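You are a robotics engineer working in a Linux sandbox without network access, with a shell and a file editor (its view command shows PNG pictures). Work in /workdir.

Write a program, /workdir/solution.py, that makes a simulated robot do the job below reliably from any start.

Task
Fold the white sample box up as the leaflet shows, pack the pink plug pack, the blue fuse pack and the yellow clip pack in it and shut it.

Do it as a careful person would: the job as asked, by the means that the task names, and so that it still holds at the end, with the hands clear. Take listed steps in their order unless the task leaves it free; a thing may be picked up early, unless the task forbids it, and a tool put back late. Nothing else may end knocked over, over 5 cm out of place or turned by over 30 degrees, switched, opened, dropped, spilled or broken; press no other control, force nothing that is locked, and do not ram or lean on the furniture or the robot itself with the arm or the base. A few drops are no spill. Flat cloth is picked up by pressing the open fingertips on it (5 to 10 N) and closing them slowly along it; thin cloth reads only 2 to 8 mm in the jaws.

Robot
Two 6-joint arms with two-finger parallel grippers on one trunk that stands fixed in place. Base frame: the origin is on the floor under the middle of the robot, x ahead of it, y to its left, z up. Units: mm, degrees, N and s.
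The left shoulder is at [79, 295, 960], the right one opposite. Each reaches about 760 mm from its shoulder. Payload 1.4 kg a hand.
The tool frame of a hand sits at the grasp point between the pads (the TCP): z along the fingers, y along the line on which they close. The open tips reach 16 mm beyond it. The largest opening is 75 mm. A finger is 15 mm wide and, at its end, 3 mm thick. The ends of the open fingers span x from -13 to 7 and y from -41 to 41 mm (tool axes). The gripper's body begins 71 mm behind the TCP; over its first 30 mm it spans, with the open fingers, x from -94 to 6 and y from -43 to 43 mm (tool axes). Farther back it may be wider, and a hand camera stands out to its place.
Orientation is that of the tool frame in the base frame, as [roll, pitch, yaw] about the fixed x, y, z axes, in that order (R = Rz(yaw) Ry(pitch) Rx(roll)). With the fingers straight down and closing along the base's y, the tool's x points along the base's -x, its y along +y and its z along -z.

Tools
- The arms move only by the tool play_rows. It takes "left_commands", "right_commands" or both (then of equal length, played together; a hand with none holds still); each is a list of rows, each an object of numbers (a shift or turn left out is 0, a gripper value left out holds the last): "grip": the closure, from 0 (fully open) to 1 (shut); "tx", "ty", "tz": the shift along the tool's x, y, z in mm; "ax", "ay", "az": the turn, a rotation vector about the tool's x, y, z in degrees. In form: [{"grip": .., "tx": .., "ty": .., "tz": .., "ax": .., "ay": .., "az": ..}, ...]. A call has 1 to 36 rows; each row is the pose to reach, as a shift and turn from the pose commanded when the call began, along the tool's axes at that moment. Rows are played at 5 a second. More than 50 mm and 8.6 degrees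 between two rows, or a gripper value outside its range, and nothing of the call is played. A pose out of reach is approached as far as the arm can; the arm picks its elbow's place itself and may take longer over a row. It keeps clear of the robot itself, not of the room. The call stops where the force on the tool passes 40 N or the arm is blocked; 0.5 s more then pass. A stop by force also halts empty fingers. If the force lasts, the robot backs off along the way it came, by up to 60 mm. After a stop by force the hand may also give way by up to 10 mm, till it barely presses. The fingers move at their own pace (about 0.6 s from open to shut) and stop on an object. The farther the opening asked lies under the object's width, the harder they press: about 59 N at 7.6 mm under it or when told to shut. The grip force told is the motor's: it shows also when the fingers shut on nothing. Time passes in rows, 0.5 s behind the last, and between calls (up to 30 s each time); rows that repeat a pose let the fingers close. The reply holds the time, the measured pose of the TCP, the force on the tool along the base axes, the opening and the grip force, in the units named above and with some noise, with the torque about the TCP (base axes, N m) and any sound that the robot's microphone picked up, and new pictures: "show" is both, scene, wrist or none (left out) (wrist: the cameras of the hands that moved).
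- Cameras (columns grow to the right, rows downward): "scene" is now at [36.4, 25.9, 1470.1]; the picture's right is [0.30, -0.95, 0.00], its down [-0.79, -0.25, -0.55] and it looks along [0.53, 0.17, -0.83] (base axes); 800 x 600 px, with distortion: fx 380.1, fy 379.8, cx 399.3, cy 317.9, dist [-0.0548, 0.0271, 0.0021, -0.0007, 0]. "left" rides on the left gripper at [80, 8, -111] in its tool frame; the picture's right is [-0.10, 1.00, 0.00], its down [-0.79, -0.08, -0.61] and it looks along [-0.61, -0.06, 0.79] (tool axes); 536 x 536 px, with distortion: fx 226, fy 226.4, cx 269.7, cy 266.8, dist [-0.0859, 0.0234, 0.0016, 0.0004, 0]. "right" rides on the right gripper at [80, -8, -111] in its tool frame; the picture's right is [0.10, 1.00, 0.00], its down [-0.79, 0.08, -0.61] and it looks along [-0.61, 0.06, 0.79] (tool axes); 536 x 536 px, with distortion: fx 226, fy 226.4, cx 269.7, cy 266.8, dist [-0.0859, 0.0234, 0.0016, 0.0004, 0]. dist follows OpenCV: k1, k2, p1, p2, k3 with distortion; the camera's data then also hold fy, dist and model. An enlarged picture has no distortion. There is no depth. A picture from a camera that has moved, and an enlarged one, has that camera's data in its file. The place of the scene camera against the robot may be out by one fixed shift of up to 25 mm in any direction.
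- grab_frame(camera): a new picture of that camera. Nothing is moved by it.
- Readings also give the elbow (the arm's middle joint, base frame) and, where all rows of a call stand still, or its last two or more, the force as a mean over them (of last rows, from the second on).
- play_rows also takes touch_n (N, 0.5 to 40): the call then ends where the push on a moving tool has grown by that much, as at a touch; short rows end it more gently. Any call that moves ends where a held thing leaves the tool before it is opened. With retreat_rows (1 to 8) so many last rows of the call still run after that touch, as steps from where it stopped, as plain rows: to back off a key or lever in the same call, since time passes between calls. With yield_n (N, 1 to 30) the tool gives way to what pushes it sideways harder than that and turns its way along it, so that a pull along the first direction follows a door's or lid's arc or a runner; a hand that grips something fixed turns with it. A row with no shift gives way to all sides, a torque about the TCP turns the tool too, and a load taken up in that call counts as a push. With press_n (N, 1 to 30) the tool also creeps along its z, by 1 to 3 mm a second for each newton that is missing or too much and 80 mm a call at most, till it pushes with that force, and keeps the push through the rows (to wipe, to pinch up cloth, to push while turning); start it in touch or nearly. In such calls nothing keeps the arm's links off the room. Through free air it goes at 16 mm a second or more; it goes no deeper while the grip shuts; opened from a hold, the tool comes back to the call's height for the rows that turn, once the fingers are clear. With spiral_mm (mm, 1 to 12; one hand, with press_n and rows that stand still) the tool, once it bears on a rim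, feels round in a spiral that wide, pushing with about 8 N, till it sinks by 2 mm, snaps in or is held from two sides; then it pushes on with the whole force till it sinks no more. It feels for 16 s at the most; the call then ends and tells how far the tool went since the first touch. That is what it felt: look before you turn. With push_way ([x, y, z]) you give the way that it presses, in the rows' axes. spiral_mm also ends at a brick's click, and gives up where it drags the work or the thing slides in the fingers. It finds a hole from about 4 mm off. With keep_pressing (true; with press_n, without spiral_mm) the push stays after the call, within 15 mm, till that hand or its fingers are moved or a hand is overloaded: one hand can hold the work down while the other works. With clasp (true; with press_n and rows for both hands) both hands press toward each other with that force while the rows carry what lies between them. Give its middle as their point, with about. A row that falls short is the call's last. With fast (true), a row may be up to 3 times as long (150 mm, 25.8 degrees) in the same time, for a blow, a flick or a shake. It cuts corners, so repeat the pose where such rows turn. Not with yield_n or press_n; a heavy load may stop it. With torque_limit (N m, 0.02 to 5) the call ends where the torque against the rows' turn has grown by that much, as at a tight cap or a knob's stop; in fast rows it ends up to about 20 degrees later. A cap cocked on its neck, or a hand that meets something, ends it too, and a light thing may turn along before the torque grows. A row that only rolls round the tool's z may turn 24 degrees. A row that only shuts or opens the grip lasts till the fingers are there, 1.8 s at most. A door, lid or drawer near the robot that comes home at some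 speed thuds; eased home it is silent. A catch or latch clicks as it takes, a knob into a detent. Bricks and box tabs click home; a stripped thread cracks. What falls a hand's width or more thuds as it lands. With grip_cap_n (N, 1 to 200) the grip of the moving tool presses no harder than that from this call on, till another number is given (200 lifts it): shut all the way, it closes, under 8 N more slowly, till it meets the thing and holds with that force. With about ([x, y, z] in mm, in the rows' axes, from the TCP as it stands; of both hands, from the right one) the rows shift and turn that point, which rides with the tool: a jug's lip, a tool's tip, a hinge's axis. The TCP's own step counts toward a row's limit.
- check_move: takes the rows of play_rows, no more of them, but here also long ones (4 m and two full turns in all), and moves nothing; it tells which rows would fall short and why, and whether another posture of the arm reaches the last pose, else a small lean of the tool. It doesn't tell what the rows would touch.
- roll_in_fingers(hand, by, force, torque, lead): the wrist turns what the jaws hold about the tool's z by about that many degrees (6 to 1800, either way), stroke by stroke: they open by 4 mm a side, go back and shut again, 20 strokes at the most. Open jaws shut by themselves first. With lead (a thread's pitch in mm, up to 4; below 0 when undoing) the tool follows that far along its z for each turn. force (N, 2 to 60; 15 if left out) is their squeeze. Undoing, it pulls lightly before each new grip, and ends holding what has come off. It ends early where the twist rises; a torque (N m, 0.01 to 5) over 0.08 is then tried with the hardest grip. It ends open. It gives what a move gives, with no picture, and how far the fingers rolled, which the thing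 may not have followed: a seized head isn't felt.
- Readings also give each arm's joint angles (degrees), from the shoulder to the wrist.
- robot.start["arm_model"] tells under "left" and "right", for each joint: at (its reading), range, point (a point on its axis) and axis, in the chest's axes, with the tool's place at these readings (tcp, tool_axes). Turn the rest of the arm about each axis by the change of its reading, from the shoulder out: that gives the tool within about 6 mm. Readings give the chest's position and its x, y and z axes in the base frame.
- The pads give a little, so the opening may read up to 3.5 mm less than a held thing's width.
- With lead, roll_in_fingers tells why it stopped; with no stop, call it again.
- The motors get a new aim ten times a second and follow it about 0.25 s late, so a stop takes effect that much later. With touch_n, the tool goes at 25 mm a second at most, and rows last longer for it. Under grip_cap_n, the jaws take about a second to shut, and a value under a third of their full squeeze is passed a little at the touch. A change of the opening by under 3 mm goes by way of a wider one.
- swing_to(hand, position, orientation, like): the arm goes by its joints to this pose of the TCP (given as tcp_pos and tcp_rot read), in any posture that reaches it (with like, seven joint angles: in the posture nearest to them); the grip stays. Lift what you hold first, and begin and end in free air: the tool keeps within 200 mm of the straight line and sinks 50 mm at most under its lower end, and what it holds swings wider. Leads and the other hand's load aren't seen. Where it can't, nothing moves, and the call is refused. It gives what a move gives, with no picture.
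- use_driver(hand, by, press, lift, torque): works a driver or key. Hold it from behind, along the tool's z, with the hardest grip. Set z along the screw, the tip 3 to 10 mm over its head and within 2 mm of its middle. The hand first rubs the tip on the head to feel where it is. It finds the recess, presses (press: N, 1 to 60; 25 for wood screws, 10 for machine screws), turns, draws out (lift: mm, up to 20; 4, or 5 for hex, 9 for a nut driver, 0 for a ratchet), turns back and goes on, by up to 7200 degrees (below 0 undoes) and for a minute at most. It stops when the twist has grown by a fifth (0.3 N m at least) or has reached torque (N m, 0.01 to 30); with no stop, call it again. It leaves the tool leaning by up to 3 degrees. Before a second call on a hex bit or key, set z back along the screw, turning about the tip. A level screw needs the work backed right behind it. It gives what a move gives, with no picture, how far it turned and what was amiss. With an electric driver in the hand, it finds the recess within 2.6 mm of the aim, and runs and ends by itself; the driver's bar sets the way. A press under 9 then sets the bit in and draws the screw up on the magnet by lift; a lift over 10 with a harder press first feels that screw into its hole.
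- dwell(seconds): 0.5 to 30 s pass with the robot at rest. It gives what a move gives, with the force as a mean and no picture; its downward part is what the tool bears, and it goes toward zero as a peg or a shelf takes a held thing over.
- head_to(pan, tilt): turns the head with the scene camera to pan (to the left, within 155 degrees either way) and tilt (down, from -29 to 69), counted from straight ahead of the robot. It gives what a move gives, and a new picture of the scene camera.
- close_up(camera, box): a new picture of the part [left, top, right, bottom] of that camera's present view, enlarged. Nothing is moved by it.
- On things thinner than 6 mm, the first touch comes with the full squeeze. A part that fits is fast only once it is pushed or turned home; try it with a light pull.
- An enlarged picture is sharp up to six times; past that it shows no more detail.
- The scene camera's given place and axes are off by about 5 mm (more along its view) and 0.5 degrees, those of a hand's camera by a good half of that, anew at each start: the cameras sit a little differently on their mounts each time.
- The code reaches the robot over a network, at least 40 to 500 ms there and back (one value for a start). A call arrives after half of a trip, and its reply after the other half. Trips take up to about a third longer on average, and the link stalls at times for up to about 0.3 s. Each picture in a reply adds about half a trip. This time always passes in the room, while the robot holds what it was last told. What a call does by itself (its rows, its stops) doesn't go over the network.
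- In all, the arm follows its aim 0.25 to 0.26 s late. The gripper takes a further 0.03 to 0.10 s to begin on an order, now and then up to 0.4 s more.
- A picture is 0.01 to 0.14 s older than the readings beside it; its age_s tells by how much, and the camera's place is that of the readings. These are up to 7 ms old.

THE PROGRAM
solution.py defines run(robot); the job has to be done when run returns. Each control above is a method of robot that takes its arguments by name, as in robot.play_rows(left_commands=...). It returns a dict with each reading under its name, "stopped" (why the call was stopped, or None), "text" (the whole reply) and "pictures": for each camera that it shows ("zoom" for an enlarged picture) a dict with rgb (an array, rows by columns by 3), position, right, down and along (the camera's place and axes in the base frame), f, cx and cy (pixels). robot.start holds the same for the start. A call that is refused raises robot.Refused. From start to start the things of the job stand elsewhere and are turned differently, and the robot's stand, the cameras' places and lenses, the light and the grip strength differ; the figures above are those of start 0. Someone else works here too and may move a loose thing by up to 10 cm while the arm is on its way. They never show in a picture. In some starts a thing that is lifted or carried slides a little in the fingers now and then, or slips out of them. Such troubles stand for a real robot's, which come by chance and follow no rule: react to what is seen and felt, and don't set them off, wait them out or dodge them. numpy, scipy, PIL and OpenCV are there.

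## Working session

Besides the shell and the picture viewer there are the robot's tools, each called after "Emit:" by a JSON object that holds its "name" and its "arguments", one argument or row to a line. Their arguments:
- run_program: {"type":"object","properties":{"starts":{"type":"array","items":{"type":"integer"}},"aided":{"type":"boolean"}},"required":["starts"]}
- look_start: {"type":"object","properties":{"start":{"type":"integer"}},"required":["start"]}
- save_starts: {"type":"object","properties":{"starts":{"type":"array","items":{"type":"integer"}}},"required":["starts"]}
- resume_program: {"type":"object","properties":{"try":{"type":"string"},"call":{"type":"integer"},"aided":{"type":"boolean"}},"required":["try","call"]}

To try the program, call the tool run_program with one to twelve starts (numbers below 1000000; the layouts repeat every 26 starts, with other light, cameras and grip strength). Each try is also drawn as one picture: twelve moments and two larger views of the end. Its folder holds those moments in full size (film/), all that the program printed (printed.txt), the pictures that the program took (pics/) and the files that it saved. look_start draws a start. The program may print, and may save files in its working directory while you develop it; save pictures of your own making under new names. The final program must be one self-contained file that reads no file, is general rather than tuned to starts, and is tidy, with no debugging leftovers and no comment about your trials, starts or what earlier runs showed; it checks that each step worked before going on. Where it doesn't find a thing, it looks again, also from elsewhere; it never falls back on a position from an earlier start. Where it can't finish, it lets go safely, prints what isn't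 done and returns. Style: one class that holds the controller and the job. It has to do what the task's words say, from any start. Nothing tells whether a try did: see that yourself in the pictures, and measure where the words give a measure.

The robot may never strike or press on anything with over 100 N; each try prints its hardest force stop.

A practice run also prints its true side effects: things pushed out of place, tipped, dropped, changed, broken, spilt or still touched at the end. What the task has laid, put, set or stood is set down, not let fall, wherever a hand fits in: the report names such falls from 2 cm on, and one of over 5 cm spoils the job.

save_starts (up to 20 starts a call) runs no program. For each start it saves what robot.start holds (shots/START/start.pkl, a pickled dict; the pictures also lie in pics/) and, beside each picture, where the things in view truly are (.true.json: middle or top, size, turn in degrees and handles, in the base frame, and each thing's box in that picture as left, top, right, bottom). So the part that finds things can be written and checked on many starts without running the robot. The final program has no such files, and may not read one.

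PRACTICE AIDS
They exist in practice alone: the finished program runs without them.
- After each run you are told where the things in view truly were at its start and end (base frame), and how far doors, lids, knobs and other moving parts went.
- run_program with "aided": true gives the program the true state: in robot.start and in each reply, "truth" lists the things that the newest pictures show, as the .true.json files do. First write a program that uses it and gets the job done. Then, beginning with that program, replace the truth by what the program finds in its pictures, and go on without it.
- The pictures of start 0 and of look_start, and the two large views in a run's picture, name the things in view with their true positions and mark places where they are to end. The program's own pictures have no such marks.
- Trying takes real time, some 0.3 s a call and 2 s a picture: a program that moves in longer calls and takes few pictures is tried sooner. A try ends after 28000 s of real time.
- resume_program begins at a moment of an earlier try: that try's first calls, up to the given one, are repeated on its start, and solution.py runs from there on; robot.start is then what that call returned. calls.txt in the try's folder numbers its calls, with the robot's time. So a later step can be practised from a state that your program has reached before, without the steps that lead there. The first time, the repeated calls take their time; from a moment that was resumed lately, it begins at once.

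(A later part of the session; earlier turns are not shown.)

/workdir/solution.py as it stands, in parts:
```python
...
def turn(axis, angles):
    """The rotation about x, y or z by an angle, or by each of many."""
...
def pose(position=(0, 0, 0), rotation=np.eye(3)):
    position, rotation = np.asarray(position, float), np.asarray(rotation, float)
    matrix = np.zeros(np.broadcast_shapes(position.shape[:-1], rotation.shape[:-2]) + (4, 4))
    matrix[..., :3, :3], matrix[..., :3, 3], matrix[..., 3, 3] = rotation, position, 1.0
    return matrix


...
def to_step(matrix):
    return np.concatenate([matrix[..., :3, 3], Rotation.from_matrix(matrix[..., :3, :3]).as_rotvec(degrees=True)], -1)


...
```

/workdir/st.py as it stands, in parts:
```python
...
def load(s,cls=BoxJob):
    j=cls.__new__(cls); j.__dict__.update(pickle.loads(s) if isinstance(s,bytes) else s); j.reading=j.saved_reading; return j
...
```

```bash
cd /workdir; cat src/90_dev.py | head -170; cat exp/f1.py; cat ed.py
```

```text
import pickle, base64, time
np.set_printoptions(precision=1,suppress=True,linewidth=200)
TN={'':'floor','front wall':'front','wall top':'rim','inner wall':'inner','back wall':'back','lid':'lid','lid flap':'flap'}
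for a,b in (('left','near'),('right','far')):
    TN.update({a+' side':b+' side',a+' front ear':b+' front ear',a+' back ear':b+' back ear',a+' lid wing':b+' wing'})
def short(n): return ''.join(w[0] for w in n.split()).upper() if ' ' in n else n
class Spy:
    def __init__(s,r,n=0): s.r=r; s.n=n; s.start=r.start; s.Refused=r.Refused; s.truth={}; s.fresh={}; s.log=open('log.txt','w'); s.calls=[]
    def __getattr__(s,k):
        f=getattr(s.r,k)
        def g(**kw):
            s.n+=1
            r=f(**kw)
            for t in r.get('truth') or []:
                n=t['name']
                if n.startswith('white sample box') and n[17:] in TN: n=TN[n[17:]]
                s.truth[n]=t
            if r.get('truth'): s.fresh={TN.get(t['name'][17:]):t for t in r['truth'] if t['name'].startswith('white sample box')}
            odd=[l for l in r['text'].split('\n') if not l.startswith(('left_','right_','clock','chest','head')) and 'joints allow' not in l and 'stops so far' not in l and 'an f, cx' not in l]
            print(s.n,k,r.get('clock'),[ (np.array(r[h+'_wrist_force']).tolist(),r[h+'_gripper_width']) for h in HANDS if h+'_wrist_force' in r],odd,r.get('stopped') or '',file=s.log,flush=True)
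            for c,p in (r.get('pictures') or {}).items(): p['call']=s.n
            return r
        return g
class Dev(BoxJob):
    verbose=False; cheat=False; t0=time.time(); c0=time.process_time()
    shown=['front','rim','inner','near front ear','far front ear','near side','far side']
    def __init__(s,robot,state=None):
        s.aided=robot.start.get('truth') is not None
        if state:
            s.__dict__.update(pickle.loads(base64.b64decode(state))); s.robot=Spy(robot,s.ncall); s.reading=s.saved_reading
            if 'scene' in s.__dict__: s.lens={**OLD_LENS,'scene':s.__dict__.pop('scene')}
            for k,v in dict(set_down=set(),clicks=0,stops=0,presses_home=0,rim_turned=False,rim_drop=0,setbacks=0,unsure=set(),holder=None,leaflet=pose([170,0,0]),packs={}).items(): s.__dict__.setdefault(k,v)
            for c,p in s.lens.items(): p['rgb']=np.zeros((600,800,3) if c=='scene' else (536,536,3),np.uint8)
            s.aided=True
        else: super().__init__(Spy(robot))
    def state(s):
        d={k:v for k,v in s.__dict__.items() if k not in('robot','reading','verbose','cheat','shown','views') and not callable(v)}
        d['saved_reading']={k:v for k,v in s.reading.items() if k not in('pictures','truth','text','arm_model')}; d['ncall']=s.robot.n
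        d['lens']={c:{k:v for k,v in p.items() if k!='rgb' and isinstance(k,str)} for c,p in s.lens.items()}
        return d
    def keep(s):
        with open('states.pkl','ab') as f: pickle.dump((s.robot.n,pickle.dumps(s.state())),f)
    def move(s,*a,**k):
        r=super().move(*a,**k); s.keep()
        if s.verbose: s.trace(a[0])
        return r
    def say(s,*a): print('#',*a,file=s.robot.log,flush=True)
    def trace(s,h):
        if DRY: return
        f={}
        if s.aided and s.verbose>1: s.robot.grab_frame(camera=h); f=s.robot.fresh
        s.say(s.robot.n,'   ',h[0],s.tip(h),'F',s.force(h).round(),'w%.0f'%s.reading[h+'_gripper_width'],' '.join(f"{short(n)}={f[n]['now']:.0f}" for n in s.shown if n in f),'tilt %s'%f['floor']['tilt'] if f.get('floor',{}).get('tilt',0)>1 else '')
    def true_box(s):
        f=s.robot.fresh; ang={**s.angle,**{n:t['now'] for n,t in f.items() if n and 'now' in t}}
        names=[n for n in f if n and 'centre' in f[n] and 'wing' not in n and n!='inner']
        if len(names)<3: return None
        mid=lambda n:(np.min(PANELS[n][3],0)+np.max(PANELS[n][3],0))/2
        a=np.array([apply(s.panel_pose(n,ang),[*mid(n),1.5]) for n in names])[:,:2]; b=np.array([f[n]['centre'] for n in names])[:,:2]
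        za=(a-a.mean(0))@[1,1j]; zb=(b-b.mean(0))@[1,1j]; yaw=np.degrees(np.angle((zb*za.conj()).sum())); R=turn('z',yaw)
        return pose([*(b.mean(0)-R[:2,:2]@a.mean(0)),750],R)
    def spot_box(s,camera,*a):
        r=super().spot_box(camera,*a); s.views.append((camera,(r[2][0].get('call'),r[2][1],inv(s.box0)@s.box@r[1],round(float(r[0]),2)))); return r
    def read_angles(s,views,*panels):
        if DRY:
            n=panels[0]
            s.clicks+=2*(s.angle['front']>80)
            if len(panels)==1 or ' ear' in n: s.angle[n]=min({'rim':10,'flap':58}.get(n,90),s.angle[n]+(45 if ' ear' not in n else 90))
        else: super().read_angles(views,*panels)
    clear=0
    def look(s,*panels):
        s.verbose=False; s.clear_hands(); s.views=[]; s.box0=s.box; before=pickle.dumps(s.state()); T={}; note=''
        try: super().look(*panels)
        finally:
            if s.aided and not DRY and panels:
                for c in ('scene','left','right'):
                    s.robot.grab_frame(camera=c); T.update({n:t['now'] for n,t in s.robot.fresh.items() if n and 'now' in t})
                    if all(n in T for n in panels+('inner',)*('rim' in panels)): break
                if 'rim' in T and 'inner' in T: note='(%.0f+%.0f)'%(T['rim'],T['inner'])*('rim' in panels); T['rim']=(T['rim']+T['inner'])/2
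                else: T.pop('rim',0)
                T.pop('inner',0)
            with open('looks.pkl','ab') as f: pickle.dump(dict(n=s.robot.n,state=before,panels=panels,views=s.views,truth=T,got=dict(s.angle)),f)
        s.say(s.robot.n,'LOOK t%.0f/%.0f/%.0f'%(s.reading['clock'],time.time()-s.t0,time.process_time()-s.c0),*[v and v[3] for _,v in s.views],'c%.2f'%s.clear*bool(panels),to_step(s.box)[[0,1,5]],' '.join(f'{short(n)}={a:.0f}'+(f'/{T[n]:.0f}' if n in T else '') for n,a in s.angle.items() if n in panels or abs(a-T.get(n,a))>6),note)
        for n in panels:
            if abs(s.angle[n]-T.get(n,s.angle[n]))>9: s.say("  MISREAD",n)
        s.keep()
    def fit_box(s,view,reach,*a,**k):
        s.score=1
        if DRY: return pose(),1
        r=super().fit_box(view,reach,*a,**k); s.score=r[1]
        if view[0].get('on hand'): s.say(s.robot.n,'  glance %.2f'%r[1],to_step(r[0])[[0,1,5]])
        return r
    def fit_arm(s,h):
        r=super().fit_arm(h); n=len(s.sightings[h])
        if n>4: s.say(s.robot.n,'  cal',h,n,len(s.tip_rays[h]),s.joint_error[h],'res',r[:6*n].reshape(-1,6).std(0),'sag',s.sag[h])
        return r
    def calibrated(s,h): return h in s.sighted_at if DRY else super().calibrated(h)
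    def find_blank(s):
        if DRY: s.table=pose([458.36,42.52,750],turn('z',-4.73)); s.arm_base={h:inv(s.table) for h in HANDS}; s.scene_base=inv(s.table)
        else: super().find_blank()
        s.say('began',int(s.t0-BUILT),'table',to_step(s.table)[[0,1,2,5]])
    def spot_pack(s,view,name,within=np.inf,most_miss=2.4):
        if DRY and name in s.packs: return True
        r=super().spot_pack(view,name,within,most_miss)
        s.say(s.robot.n,'  pack',name[:4],within if within<99 else '',r and (to_step(inv(s.box)@s.packs[name][0])[[0,1,5]],s.packs[name][1])); return r
    def slide_box(s,shift): s.say('  slide',to_step(shift)[[0,1,5]]); super().slide_box(shift)
    def plan_pinch(s,*a):
        top,way=super().plan_pinch(*a); s.say('  pinch',a[0],top,way and (way[0],way[1][:2,3],way[2:]),'inset %.0f'%a[1]); return top,way
    def straddle_way(s,*a):
        w=super().straddle_way(*a); s.say('  way',*a,w[3]); return w
    def attempt(s,act,panels):
        if LIMIT*60<time.time()-BUILT<4*3600: raise Stuck('wall clock limit')
        def told():
            try: act()
            except (Astray,s.robot.Refused) as e: s.say(s.robot.n,'  ASTRAY',type(e).__name__,str(e)[:200]); raise
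        super().attempt(told,panels)
    def follow(s,way,rows,**k):
        s.say('  follow',way[0],np.array(rows[-1][:6])); s.verbose=2
        if DRY and tuple(rows[-1])==CLAMP[-1]: s.robot.r.block=8
        try:
            r=super().follow(way,rows,**k)
            if len(rows)>1: s.say('  off',r)
            return r
        finally: s.verbose=False
    def push_over(s,way):
        try: super().push_over(way)
        except Astray:
            if not DRY: raise
    def tuck_flap(s,front,play):
        s.say('  tuck play %.1f'%play)
        try: super().tuck_flap(front,play)
        except Astray:
            if not DRY: raise
    def press_ears(s,ears,*a):
        s.say('  press',len(ears)); s.verbose=2*(len(ears)>1)
        try: super().press_ears(ears,*a)
        finally: s.verbose=False
    def carry(s,name,hand,grasp,width,goal):
        s.say('  carry',name,hand,width,'lean %.0f'%np.degrees(np.arccos(-grasp[2,2])),to_step(goal)[[0,1,5]]); s.verbose=1
        if DRY: s.robot.r.block=width
        super().carry(name,hand,grasp,width,goal)
        if DRY: s.robot.r.block=0
    def fit_angles(s,*a):
        if not DRY: super().fit_angles(*a)
    def fold_front(s):
        try: super().fold_front()
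        except Stuck as e: s.say('FRONT FAILED',e); print('FRONT FAILED'); raise
    def stow(s,*a):
        try: super().stow(*a)
        except Stuck as e: s.say('PACK FAILED',e); print('PACK FAILED')
    def bend(s,n,*a):
        try: super().bend(n,*a)
        except Stuck as e:
            if 'side' in n or 'rim' in n: raise
            s.say('BEND FAILED',e); print('BEND FAILED',n)
    def shut_box(s):
        s.shown=['back','lid','flap','near wing','far wing']; super().shut_box()
    def clearness(s,*a): return 1 if DRY else super().clearness(*a)
    def snap(s,tag,c=(0,40,0),r=170):
        p,_=s.enlarge(apply(s.box,np.array(c)+np.array([[r*.7,0,0],[-r*.7,0,0],[0,r,0],[0,-r,0]])))
        cv2.imwrite(f'snap_{s.robot.n:03d}_{tag}.jpg',p['rgb'][...,::-1])
DRY=False
OLD_LENS={'left': {'f': 226.0, 'cx': 269.7, 'cy': 266.8, 'fy': 226.4, 'dist': np.array([-0.0859,  0.0234,  0.0016,  0.0004,  0.    ])}, 'right': {'f': 226.0, 'cx': 269.7, 'cy': 266.8, 'fy': 226.4, 'dist': np.array([-0.0859,  0.0234,  0.0016,  0.0004,  0.    ])}}
def run(robot):
    try: Dev(robot).run()
    except Exception:
        import traceback; t=traceback.format_exc(); open('crash.txt','w').write(t); print('CRASH',t[-200:])
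def sub(p,*pairs):
    import glob
    p=glob.glob('/workdir/src/%s*.py'%p)[0] if len(p)==2 else p
    s=open(p).read()
    for a,b in pairs:
        assert s.count(a)==1,(p,a,s.count(a)); s=s.replace(a,b)
    open(p,'w').write(s)
def cut(p,a,b,new):
    import glob
    p=glob.glob('/workdir/src/%s*.py'%p)[0] if len(p)==2 else p
    s=open(p).read(); assert s.count(a)==1,(a,s.count(a)); i=s.index(a); k=s.index(b,i+1) if b else len(s)
    open(p,'w').write(s[:i]+new+s[k:])
```

```bash
cd /workdir; awk '/^22[5-9] |^2[3-5][0-9] |^# 2[2-5][0-9] |follow|way/' runs/081_start49/log.txt | sed -n '1,200p' | awk 'f||/^229 /{f=1;print}' | cut -c1-260 | head -70
```

```text
229 grab_frame None [] ['taken'] 
# 229   glance 0.81 [-0.6 -1.6 -0.1]
230 play_rows 658.0 [([3.9, -0.3, 16.4], 52.7), ([-0.2, 1.0, -1.1], 0.0)] [] 
# 230     l [-5.3 19.8 36.4] F [ 4. -0. 16.] w53  
231 play_rows 662.9 [([3.9, -1.6, 16.1], 52.7), ([-1.3, -0.5, 0.8], 0.0)] [] 
#   follow right [  1.5  57.1 -24.   24.    2.5   0.5]
232 play_rows 664.1 [([3.7, -1.0, 15.4], 52.7), ([-1.9, -1.7, 1.0], 0.0)] [] 
# 232     r [   7.1 -106.9   44.7] F [-2. -2.  1.] w0  
233 play_rows 665.2 [([3.3, -2.1, 15.6], 52.7), ([-0.8, -1.4, -0.3], 9.9)] [] 
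# 233     r [  6.8 -95.7  52.5] F [-1. -1. -0.] w10  
234 play_rows 666.2 [([3.1, -2.3, 14.8], 52.7), ([-0.4, -3.3, -0.8], 17.7)] [] 
# 234     r [  6.8 -85.9  55.9] F [-0. -3. -1.] w18  
235 play_rows 667.3 [([3.1, -1.1, 14.7], 52.7), ([-0.9, -3.8, 0.6], 23.8)] [] 
# 235     r [  6.3 -71.5  57.8] F [-1. -4.  1.] w24  
#   follow right [ -2.1  57.7 -22.   24.    3.7   1.4]
236 play_rows 668.2 [([2.7, -1.7, 15.3], 52.7), ([0.6, -2.4, 1.8], 23.5)] [] 
# 236     r [  6.  -68.1  59. ] F [ 1. -2.  2.] w24  
#   follow right [ -4.2  56.8 -22.   24.    4.8   2.8]
237 play_rows 669.0 [([3.6, -0.1, 15.8], 52.7), ([-0.9, -4.9, 3.4], 23.5)] [] 
# 237     r [  5.7 -66.2  57.6] F [-1. -5.  3.] w24  
#   follow right [ -5.8  55.8 -22.   24.    5.6   4.3]
238 play_rows 669.9 [([3.0, -1.3, 15.0], 52.7), ([-0.3, -4.7, 5.9], 23.5)] [] 
# 238     r [  5.4 -64.8  56. ] F [ 0. -5.  6.] w24  
#   follow right [ -7.1  54.7 -22.   24.    6.1   5.9]
239 play_rows 670.9 [([2.6, -1.1, 15.8], 52.7), ([-0.7, -6.9, 7.1], 23.5)] [] 
# 239     r [  4.8 -62.8  54.5] F [-0. -7.  7.] w24  
#   follow right [ -8.6  53.3 -22.   24.    6.2   7.8]
240 play_rows 672.0 [([3.5, -0.6, 16.1], 52.7), ([0.6, -5.2, 7.9], 23.8)] [] 
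# 240     r [  4.5 -61.2  51.9] F [ 1. -5.  8.] w24  
#   follow right [-10.   51.3 -22.   24.    5.6  10.1]
241 play_rows 673.3 [([3.0, -0.7, 15.7], 52.7), ([-0.3, -1.6, 9.0], 23.8)] [] 
# 241     r [  4.2 -58.4  44.8] F [-0. -2.  9.] w24  
#   follow right [-12.1  45.4 -22.   24.    2.2  11.3]
242 play_rows 675.2 [([-0.4, -0.8, 0.6], 53.0), ([-0.3, -0.5, 1.6], 24.1)] ['stopped in row 4 (right hand): the arm was blocked (hand on something outside); the commanded pose is now the measured one'] stopped in row 4 (right hand): the arm was blocked (hand o
# 242     r [  7.1 -51.1  37.6] F [-0. -1.  2.] w24  
# 242   ASTRAY Astray the arms were stopped
243 swing_to 676.1 [([0.1, 0.3, 2.3], 53.0), ([-0.4, -0.2, -0.2], 24.1)] [] 
244 play_rows 681.6 [([-0.6, 0.8, 1.4], 53.0), ([0.8, 0.5, -0.8], 23.8)] [] 
245 play_rows 682.8 [([-0.2, -0.6, -0.6], 53.0), ([0.4, 0.3, 1.1], 23.8)] [] 
246 swing_to 683.7 [([0.0, 0.7, -1.4], 53.0), ([0.8, 0.5, 0.2], 23.8)] [] 
247 play_rows 690.2 [([0.3, -1.5, -0.8], 53.0), ([1.1, -0.2, 0.6], 23.8)] [] 
248 close_up None [] [] 
249 close_up None [] [] 
# 249   glance 0.72 [0.4 1.4 0.4]
# 249 LOOK t690/804/90 0.78 0.72 c0.31 [-19.4  11.4   0.6] front=55 rim=30 
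#   way front ('right', 'front', 1) 32
250 play_rows 702.8 [([0.2, 0.0, 0.4], 71.1), ([1.4, -0.2, 0.8], 23.8)] [] 
# 250     l [ 0.3 29.9 62.8] F [0. 0. 0.] w71  
251 grab_frame None [] ['taken'] 
# 251   glance 0.52 [-0.3 -2.  -0.2]
252 play_rows 707.2 [([3.2, 0.6, 17.7], 52.4), ([-0.1, 0.3, 0.5], 23.8)] [] 
# 252     l [-5.4 21.7 35.9] F [ 3.  1. 18.] w52  
253 play_rows 712.1 [([3.3, -1.3, 16.7], 52.4), ([0.3, -0.7, 1.2], 19.7)] [] 
#   follow right [-18.3  41.3 -14.   22.    3.5   6. ]
254 play_rows 713.6 [([2.8, -1.3, 16.8], 52.4), ([0.2, -0.6, 1.4], 19.7)] [] 
# 254     r [   6.5 -117.4   29.1] F [ 0. -1.  1.] w20  
255 play_rows 714.9 [([2.8, -1.7, 16.8], 52.4), ([-1.0, -2.2, 0.7], 19.7)] [] 
# 255     r [  6.  -95.3  39.4] F [-1. -2.  1.] w20  
256 play_rows 715.9 [([3.9, -0.7, 15.9], 52.4), ([-1.2, -3.7, 1.5], 19.7)] [] 
# 256     r [  5.9 -81.8  45.6] F [-1. -4.  2.] w20  
257 play_rows 717.0 [([3.0, -0.8, 18.4], 52.4), ([-0.8, -2.4, -0.6], 20.1)] [] 
# 257     r [  6.3 -67.2  51.8] F [-1. -2. -1.] w20  
258 play_rows 718.0 [([2.7, -1.5, 17.0], 52.4), ([-1.3, -3.2, 0.5], 29.9)] [] 
# 258     r [  6.  -54.9  52.7] F [-1. -3.  0.] w30  
259 play_rows 718.9 [([2.3, -2.0, 16.7], 52.4), ([-0.5, -1.6, 1.4], 29.9)] [] 
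# 259     r [  6.2 -54.9  52.3] F [-0. -2.  1.] w30  
#   follow right [-16.5   6.    0.   20.    1.    4. ]
# 276   ASTRAY Astray something was in the right hand's way
#   way front ('right', 'front', 1) 32
#   follow right [-18.3  41.3 -14.   22.    3.5   6. ]
```

```bash
cd /workdir; ls runs | grep '^07[5-9]\|^08' | tr '\n' ' '; echo; for r in runs/07[6-9]_* runs/081_*; do [ -f $r/log.txt ] && echo -n "$(basename $r):$(grep -c 'press 2' $r/log.txt) "; done
```

```text
075_start26 075_start27 075_start28 075_start29 075_start30 075_start31 075_start32 075_start33 075_start34 075_start35 075_start37 075_start38 076_start52 076_start53 076_start54 076_start55 076_start56 076_start57 076_start58 076_start59 076_start60 076_start61 076_start62 076_start64 077_start30 077_start60 077_start78 077_start79 077_start80 077_start81 077_start83 077_start84 077_start85 077_start87 077_start89 077_start90 078_start104 078_start105 078_start106 078_start107 078_start108 078_start110 078_start111 078_start112 078_start113 078_start114 078_start115 078_start83 079_start107 079_start109 079_start116 079_start130 079_start131 079_start132 079_start133 079_start134 079_start136 079_start139 079_start141 079_start83 080_start13 080_start14 080_start15 080_start16 080_start17 080_start18 080_start19 080_start20 080_start21 080_start22 080_start23 080_start24 081_start156 081_start165 081_start25 081_start39 081_start40 081_start41 081_start42 081_start43 081_start47 081_start48 081_start49 081_start50 
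076_start52:1 076_start53:1 076_start54:1 076_start55:1 076_start56:1 076_start57:2 076_start58:8 076_start59:1 076_start60:8 076_start61:1 076_start62:1 076_start64:4 077_start30:1 077_start60:1 077_start78:1 077_start79:1 077_start80:2 077_start81:1 077_start83:8 077_start84:1 077_start85:1 077_start87:1 077_start89:1 077_start90:1 078_start104:1 078_start105:1 078_start106:3 078_start107:6 078_start108:1 078_start110:1 078_start111:1 078_start112:1 078_start113:1 078_start114:1 078_start115:3 078_start83:8 079_start107:4 079_start109:1 079_start116:1 079_start130:1 079_start131:1 079_start132:1 079_start133:1 079_start134:1 079_start136:1 079_start139:4 079_start141:2 079_start83:2 081_start156:1 081_start165:1 081_start25:1 081_start39:1 081_start40:1 081_start41:4 081_start42:1 081_start43:1 081_start47:1 081_start48:1 081_start49:4 081_start50:1 
```

```bash
cd /workdir; grep -l "right hand): the arm was blocked" runs/07[5-9]_*/log.txt runs/081_*/log.txt; for f in runs/07[6-9]_*/log.txt runs/081_*/log.txt; do grep -B3 -A2 "right hand): the arm was blocked" $f | cut -c1-200 | sed "s|^|$(basename $(dirname $f)) |"; done | head -120
```

```text
runs/078_start115/log.txt
runs/079_start83/log.txt
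runs/081_start165/log.txt
runs/081_start49/log.txt
runs/081_start50/log.txt
078_start115 315 grab_frame None [] ['taken'] 
078_start115 # 315     r [  3.8 -58.2  42.6] F [ 1. -2. 11.] w24 front=90 rim=70 inner=28 NFE=90 FFE=90 NS=92 FS=92 
078_start115 #   follow right [-12.2  44.  -22.   24.    2.2   9.8]
078_start115 316 play_rows 710.9 [([-0.1, 0.2, -0.2], 53.6), ([-0.6, -0.2, 3.0], 24.1)] ['stopped in row 1 (right hand): the arm was blocked (hand on something outside); the commanded pose is now the measured one'
078_start115 317 grab_frame None [] ['taken'] 
078_start115 # 317     r [  7.7 -49.   39.1] F [-1. -0.  3.] w24 front=89 rim=88 inner=23 NFE=90 FFE=90 NS=89 FS=89 
079_start83 286 grab_frame None [] ['taken'] 
079_start83 # 286     r [  4.3 -57.6  41.2] F [-1. -3. 12.] w24 front=90 rim=73 inner=26 NFE=90 FFE=90 NS=92 FS=89 
079_start83 #   follow right [-12.2  42.6 -22.   24.    2.2  11.3]
079_start83 287 play_rows 687.4 [([-0.2, -1.5, 0.9], 53.0), ([-0.1, -1.2, 2.6], 24.0)] ['stopped in row 1 (right hand): the arm was blocked (hand on something outside); the commanded pose is now the measured one'
079_start83 288 grab_frame None [] ['taken'] 
079_start83 # 288     r [ 11.2 -50.8  44.1] F [-0. -1.  3.] w24 front=87 rim=82 inner=17 NFE=89 FFE=89 NS=88 FS=88 
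079_start83 289 play_rows 689.8 [([2.7, -0.5, 18.2], 52.1), ([0.0, -0.8, 1.3], 24.0)] [] 
079_start83 290 grab_frame None [] ['taken'] 
079_start83 # 290     l [-4.8 23.  35.1] F [ 3. -1. 18.] w52 front=87 rim=81 inner=17 NFE=90 FFE=89 NS=92 FS=88 
079_start83 291 play_rows 693.2 [([0.0, 0.5, 1.0], 53.0), ([-0.4, 0.1, 2.1], 24.0)] ['stopped in row 9 (right hand): the arm was blocked (hand on something outside); the commanded pose is now the measured one'] s
079_start83 292 grab_frame None [] ['taken'] 
079_start83 # 292     r [  9.4 -46.3  41.5] F [-0.  0.  2.] w24 front=86 rim=88 inner=20 NFE=89 FFE=89 NS=89 FS=88 
079_start83 293 play_rows 695.7 [([3.7, 0.2, 20.2], 52.6), ([0.6, -0.9, 1.7], 24.0)] [] 
079_start83 294 grab_frame None [] ['taken'] 
079_start83 # 294     l [-4.5 25.  33.9] F [ 4. -1. 20.] w53 front=86 rim=88 inner=20 NFE=90 FFE=89 NS=92 FS=89 
079_start83 295 play_rows 699.1 [([1.1, -0.3, 1.8], 52.8), ([-0.7, 0.5, 1.1], 24.0)] ['stopped in row 9 (right hand): the arm was blocked (hand on something outside); the commanded pose is now the measured one'] 
079_start83 296 grab_frame None [] ['taken'] 
079_start83 # 296     r [ 13.2 -41.4  44.8] F [-1.  1.  1.] w24 front=85 rim=81 inner=18 NFE=89 FFE=89 NS=88 FS=87 
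079_start83 297 play_rows 701.4 [([3.6, 0.3, 18.5], 51.8), ([-0.6, -0.5, 2.0], 24.0)] [] 
079_start83 298 grab_frame None [] ['taken'] 
079_start83 # 298     l [-3.2 24.4 34.3] F [ 4. -0. 18.] w52 front=85 rim=81 inner=18 NFE=89 FFE=89 NS=92 FS=87 
079_start83 299 play_rows 705.0 [([1.5, 1.2, 1.0], 52.8), ([-1.0, -0.6, 1.8], 24.0)] ['stopped in row 10 (right hand): the arm was blocked (hand on something outside); the commanded pose is now the measured one']
079_start83 300 grab_frame None [] ['taken'] 
079_start83 # 300     r [ 17.3 -44.1  48.1] F [-1. -0.  2.] w24 front=76 rim=79 inner=18 NFE=88 FFE=88 NS=86 FS=85 
079_start83 --
079_start83 302 grab_frame None [] ['taken'] 
079_start83 # 302     l [-1.4 25.1 33.9] F [ 2.  0. 20.] w51 front=75 rim=79 inner=18 NFE=89 FFE=88 NS=91 FS=86 
079_start83 #   follow right [-12.   46.1 -22.   24.    2.2  12.8]
079_start83 303 play_rows 711.1 [([1.8, 0.1, 1.8], 52.8), ([-0.1, -1.0, 2.3], 24.0)] ['stopped in row 10 (right hand): the arm was blocked (hand on something outside); the commanded pose is now the measured one']
079_start83 304 grab_frame None [] ['taken'] 
079_start83 # 304     r [ 20.6 -52.6  50.8] F [-0. -1.  2.] w24 front=62 rim=76 inner=17 NFE=87 FFE=84 NS=84 FS=79 
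079_start83 305 play_rows 713.7 [([2.6, 1.7, 20.8], 51.4), ([-0.1, -1.0, 2.3], 24.0)] [] 
079_start83 306 grab_frame None [] ['taken'] 
079_start83 # 306     l [-1.  26.1 34.6] F [ 3.  1. 21.] w51 front=62 rim=75 inner=17 NFE=87 FFE=84 NS=88 FS=81 
079_start83 307 play_rows 717.4 [([1.9, 0.4, 2.9], 52.8), ([0.2, -1.3, -1.1], 23.8)] ['stopped in row 10 (right hand): the arm was blocked (hand on something outside); the commanded pose is now the measured one']
079_start83 308 grab_frame None [] ['taken'] 
079_start83 # 308     r [  7.7 -92.7  14.6] F [-0. -1. -1.] w24 front=22 rim=64 inner=13 NFE=87 FFE=80 NS=86 FS=79 
081_start165 105 play_rows 284.7 [([0.6, -0.1, 0.5], 75.0), ([1.8, 1.4, -0.1], 0.0)] [] 
081_start165 106 grab_frame None [] ['taken'] 
081_start165 # 106   glance 0.74 [0.  0.9 1. ]
081_start165 107 play_rows 288.6 [([-0.2, -0.2, -0.3], 75.0), ([0.2, 0.7, -0.4], 0.0)] ['stopped in row 12 (right hand): the arm was blocked (hand on something outside); the commanded pose is now the measured one'
081_start165 108 swing_to 289.4 [([0.9, 0.8, 0.2], 75.0), ([-0.5, -1.0, 0.8], 0.0)] [] 
081_start165 109 play_rows 292.9 [([2.5, 0.5, 0.4], 26.9), ([-0.9, -1.4, 0.3], 0.0)] [] 
081_start49 241 play_rows 673.3 [([3.0, -0.7, 15.7], 52.7), ([-0.3, -1.6, 9.0], 23.8)] [] 
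081_start49 # 241     r [  4.2 -58.4  44.8] F [-0. -2.  9.] w24  
081_start49 #   follow right [-12.1  45.4 -22.   24.    2.2  11.3]
081_start49 242 play_rows 675.2 [([-0.4, -0.8, 0.6], 53.0), ([-0.3, -0.5, 1.6], 24.1)] ['stopped in row 4 (right hand): the arm was blocked (hand on something outside); the commanded pose is now the measured one'
081_start49 # 242     r [  7.1 -51.1  37.6] F [-0. -1.  2.] w24  
081_start49 # 242   ASTRAY Astray the arms were stopped
081_start50 123 play_rows 401.9 [([0.7, 0.1, 0.2], 74.6), ([-4.0, -4.0, 0.2], 0.0)] [] 
081_start50 124 grab_frame None [] ['taken'] 
081_start50 # 124   glance 0.70 [0.7 2.  0. ]
081_start50 125 play_rows 406.4 [([-0.6, -0.7, -0.6], 74.6), ([0.8, -0.1, 0.1], 0.0)] ['stopped in row 12 (right hand): the arm was blocked; the commanded pose is now the measured one'] stopped in row 12 (right h
081_start50 126 swing_to 407.5 [([1.6, 0.2, -0.2], 74.6), ([-0.7, -0.1, 0.8], 0.0)] [] 
081_start50 127 play_rows 411.3 [([1.6, 0.7, 0.1], 26.8), ([0.1, -1.0, 0.7], 0.0)] [] 
```

```bash
cd /workdir; cat > /tmp/e.py <<'E'
import pickle,glob,re,numpy as np
import solution as S
from solution import *
def states(d):
    with open(d+'/states.pkl','rb') as f:
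        while True:
            try: n,s=pickle.load(f)
            except EOFError: return
            yield n,s
res=[]
for d in sorted(glob.glob('runs/07[89]_*')+glob.glob('runs/081_*')):
    L=open(d+'/log.txt').read().split('\n')
    calls={}
    for i,l in enumerate(L):
        if 'follow right' in l and re.search(r'-22\. +24\.',l):
            calls[int(L[i+1].split()[0])]=(l,'blocked' in L[i+1])
    tilt=[l.split()[-1] for l in L if 'way front' in l]
    best=[]
    for n,s in states(d):
        if n in calls:
            s=pickle.loads(s); r=s['saved_reading']
            ro,p,y=r['right_tcp_rot']; P=pose(r['right_tcp_pos'],turn('z',y)@turn('y',p)@turn('x',ro))
            e=to_step(inv(P)@s['command']['right'])
            best.append((round(norm(e[:3])),round(norm(e[3:]),1),calls[n][0][-12:],calls[n][1]))
    if best:
        k=[i for i,b in enumerate(best) if b[3]]
        print(d[5:],tilt[-1],max(best)[:3],max(b[1] for b in best),[best[k[0]-1],best[k[0]]] if k else '')
E
PYTHONPATH=$PYTHONPATH:. python3 /tmp/e.py
```

```text
078_start104 8 (79, np.float64(13.0), '  2.2  11.3]') 13.0 
078_start105 28 (93, np.float64(15.8), '  2.2  11.3]') 15.8 
078_start106 12 (63, np.float64(10.9), '  2.2  11.3]') 10.9 
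078_start107 24 (101, np.float64(16.3), '  2.2  12.8]') 16.3 
078_start108 32 (103, np.float64(16.3), '  2.2  11.3]') 16.3 
078_start110 12 (83, np.float64(13.1), '  2.2  11.3]') 13.1 
078_start111 8 (70, np.float64(11.7), '  2.2  12.8]') 11.7 
078_start112 8 (61, np.float64(10.8), '  2.2  11.3]') 10.8 
078_start113 20 (83, np.float64(12.5), '  2.2  11.3]') 12.5 
078_start114 8 (69, np.float64(11.1), '  2.2  11.3]') 11.1 
078_start115 28 (76, np.float64(12.4), '  3.1   9.5]') 12.4 [(76, np.float64(12.4), '  3.1   9.5]', False), (0, np.float64(0.0), '  2.2   9.8]', True)]
078_start83 32 (111, np.float64(17.7), '  2.2  12.8]') 17.7 
079_start107 32 (103, np.float64(15.0), '  3.1  12.6]') 15.0 
079_start109 32 (90, np.float64(14.5), '  2.2   9.8]') 14.5 
079_start116 28 (84, np.float64(13.1), '  2.2   9.8]') 13.1 
079_start130 8 (90, np.float64(14.7), '  2.2  12.8]') 14.7 
079_start131 28 (95, np.float64(15.8), '  2.2  11.3]') 15.8 
079_start132 8 (53, np.float64(8.4), '  2.2   9.8]') 8.4 
079_start133 28 (80, np.float64(12.8), '  2.2   9.8]') 12.8 
079_start134 32 (87, np.float64(14.7), '  2.4   9.7]') 14.7 
079_start136 24 (90, np.float64(14.3), '  2.2  11.3]') 14.3 
079_start139 24 (107, np.float64(14.7), '  2.2  17.4]') 14.8 
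079_start141 24 (86, np.float64(14.6), '  2.4  11.2]') 14.6 
079_start83 32 (93, np.float64(14.6), '  2.2   9.8]') 14.6 [(93, np.float64(14.6), '  2.2   9.8]', False), (0, np.float64(0.0), '  2.2  11.3]', True)]
081_start156 8 (67, np.float64(10.0), '  2.2   9.8]') 10.0 
081_start165 24 (71, np.float64(10.7), '  2.2   8.2]') 10.7 
081_start25 24 (75, np.float64(12.4), '  4.4  10.6]') 12.4 
081_start39 8 (47, np.float64(7.1), '  3.3   9.4]') 7.1 
081_start40 24 (79, np.float64(12.6), '  2.7   9.6]') 12.6 
081_start41 28 (104, np.float64(14.5), '  6.2  14.8]') 14.5 
081_start42 8 (58, np.float64(9.4), '  3.9  10.8]') 9.4 
081_start43 20 (70, np.float64(11.3), '  4.   10.8]') 11.3 
081_start47 24 (77, np.float64(12.3), '  2.2  11.3]') 12.3 
081_start48 24 (63, np.float64(11.0), '  3.1   9.5]') 11.0 
081_start49 32 (66, np.float64(10.5), '  5.6  10.1]') 10.5 [(66, np.float64(10.5), '  5.6  10.1]', False), (0, np.float64(0.0), '  2.2  11.3]', True)]
081_start50 8 (58, np.float64(9.0), '  3.    9.5]') 9.0 
```

```bash
cd /workdir; sed -n '240,244p' runs/081_start49/calls.txt | cut -c1-600; ls runs/081_start49
```

```text
240 672.0 s play_rows
241 673.3 s play_rows
242 675.2 s play_rows
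243 676.1 s swing_to
244 681.6 s play_rows
calls.txt
film
film.png
log.txt
looks.pkl
pics
printed.txt
solution.py
states.pkl
```

```bash
cd /workdir; cat > /tmp/e.py <<'E'
import pickle,glob,re,numpy as np
for d in sorted(glob.glob('runs/07[89]_*')+glob.glob('runs/081_*')):
    L=open(d+'/log.txt').read().split('\n')
    last=None; out=[]; tilt=[l.split()[-1] for l in L if 'way front' in l]
    n=sum('press 2' in l for l in L); prev=False
    for i,l in enumerate(L):
        m=re.match(r'# (\d+) +r \[ *(\S+) +(\S+) +([^\] ]+) *\] F',l)
        if m: last=(-float(m[3])-75.4,float(m[4])-39-(0.12*float(tilt[-1])-0.5))
        if 'follow right' in l:
            on=bool(re.search(r'-22\. +24\.',l))
            if on or prev: out.append('%.0f/%.0f'%(np.degrees(np.arctan2(-last[0],last[1])),np.hypot(*last))+('' if on else ' ||'))
            prev=on
    print(d[5:],tilt[-1],n,' '.join(out)[:330])
E
PYTHONPATH=$PYTHONPATH:. python3 /tmp/e.py
```

```text
078_start104 8 1 18/18 23/19 32/19 38/19 41/19 47/19 65/19 91/19 100/17 ||
078_start105 28 1 14/17 34/19 40/19 46/19 55/20 76/20 81/18 89/18 110/20 ||
078_start106 12 3 6/18 29/22 37/21 40/21 48/22 69/22 86/21 89/20 108/21 ||
078_start107 24 6 13/18 28/18 29/17 34/17 41/17 48/18 63/18 77/17 87/17 98/18 111/19 ||
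078_start108 32 1 15/17 27/18 28/15 34/15 42/15 46/15 66/17 89/16 93/16 107/16 ||
078_start110 12 1 13/17 21/18 28/18 33/17 37/18 52/18 65/17 87/16 94/16 100/16 ||
078_start111 8 1 15/17 26/18 33/19 39/19 45/18 57/19 67/18 84/17 93/17 108/18 ||
078_start112 8 1 14/18 24/19 34/20 38/19 45/19 51/19 70/19 86/17 102/17 ||
078_start113 20 1 13/17 31/18 35/16 44/16 49/16 57/17 86/19 92/18 109/20 ||
078_start114 8 1 18/17 25/18 31/18 37/18 40/18 50/19 66/18 89/18 110/18 ||
078_start115 28 3 15/17 27/18 31/18 36/19 42/19 57/19 66/18 88/17 96/27 ||
078_start83 32 8 5/9 32/31 41/29 51/29 60/29 71/27 76/25 78/25 77/24 77/23 77/23 ||
079_start107 32 4 13/18 34/19 38/14 46/10 58/9 63/8 66/8 71/7 75/6 79/6 79/6 79/5 79/5 ||
079_start109 32 1 19/19 33/20 38/20 46/20 55/20 61/19 86/20 104/20 ||
079_start116 28 1 15/16 34/18 41/18 48/18 57/18 76/19 83/18 103/19 ||
079_start130 8 1 14/17 20/18 28/18 31/18 37/18 43/18 59/18 85/17 93/15 109/16 ||
079_start131 28 1 13/17 33/20 38/20 47/20 59/21 77/21 81/20 89/19 107/20 ||
079_start132 8 1 15/19 26/20 29/20 34/20 42/20 53/21 63/21 86/21 94/20 ||
079_start133 28 1 14/20 29/19 30/19 38/19 46/20 68/20 85/18 90/18 114/24 ||
079_start134 32 1 16/17 29/18 33/18 39/18 50/18 56/18 71/18 102/19 ||
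079_start136 24 1 13/17 25/19 33/19 40/18 50/19 62/19 88/20 110/19 ||
079_start139 24 4 18/20 33/16 43/8 52/9 59/8 62/8 69/8 73/7 80/6 89/6 92/6 92/6 92/6 ||
079_start141 24 2 18/14 26/16 33/16 37/16 47/16 54/15 72/15 99/15 ||
079_start83 32 2 15/18 25/19 34/19 41/19 51/19 69/19 92/18 94/18 80/32 -159/40 ||
081_start156 8 1 12/17 19/18 26/18 32/19 38/18 52/18 64/18 80/16 83/16 ||
081_start165 24 1 16/20 34/21 40/21 49/21 66/22 76/21 84/21 ||
081_start25 24 1 19/16 28/16 35/17 41/17 51/17 63/17 103/25 ||
081_start39 8 1 14/18 25/19 28/19 33/19 37/19 49/21 67/21 86/19 ||
081_start40 24 1 15/18 28/19 31/19 38/19 46/20 55/20 70/21 92/20 ||
081_start41 28 4 18/15 38/14 49/7 55/9 62/9 68/9 71/10 74/9 80/10 83/10 83/10 86/10 ||
081_start42 8 1 14/18 21/19 29/19 35/19 41/19 49/19 67/19 90/18 ||
081_start43 20 1 10/17 20/18 28/18 32/19 41/18 55/18 65/17 86/16 ||
081_start47 24 1 17/15 36/17 43/17 47/17 53/18 59/17 73/18 77/18 90/19 ||
081_start48 24 1 12/17 29/20 33/21 41/21 48/20 57/20 69/20 91/20 ||
081_start49 32 4 14/16 24/18 31/18 38/17 46/18 56/17 82/17 101/25 ||
081_start50 8 1 13/16 21/18 27/18 34/19 40/18 57/19 69/18 89/17 ||
```

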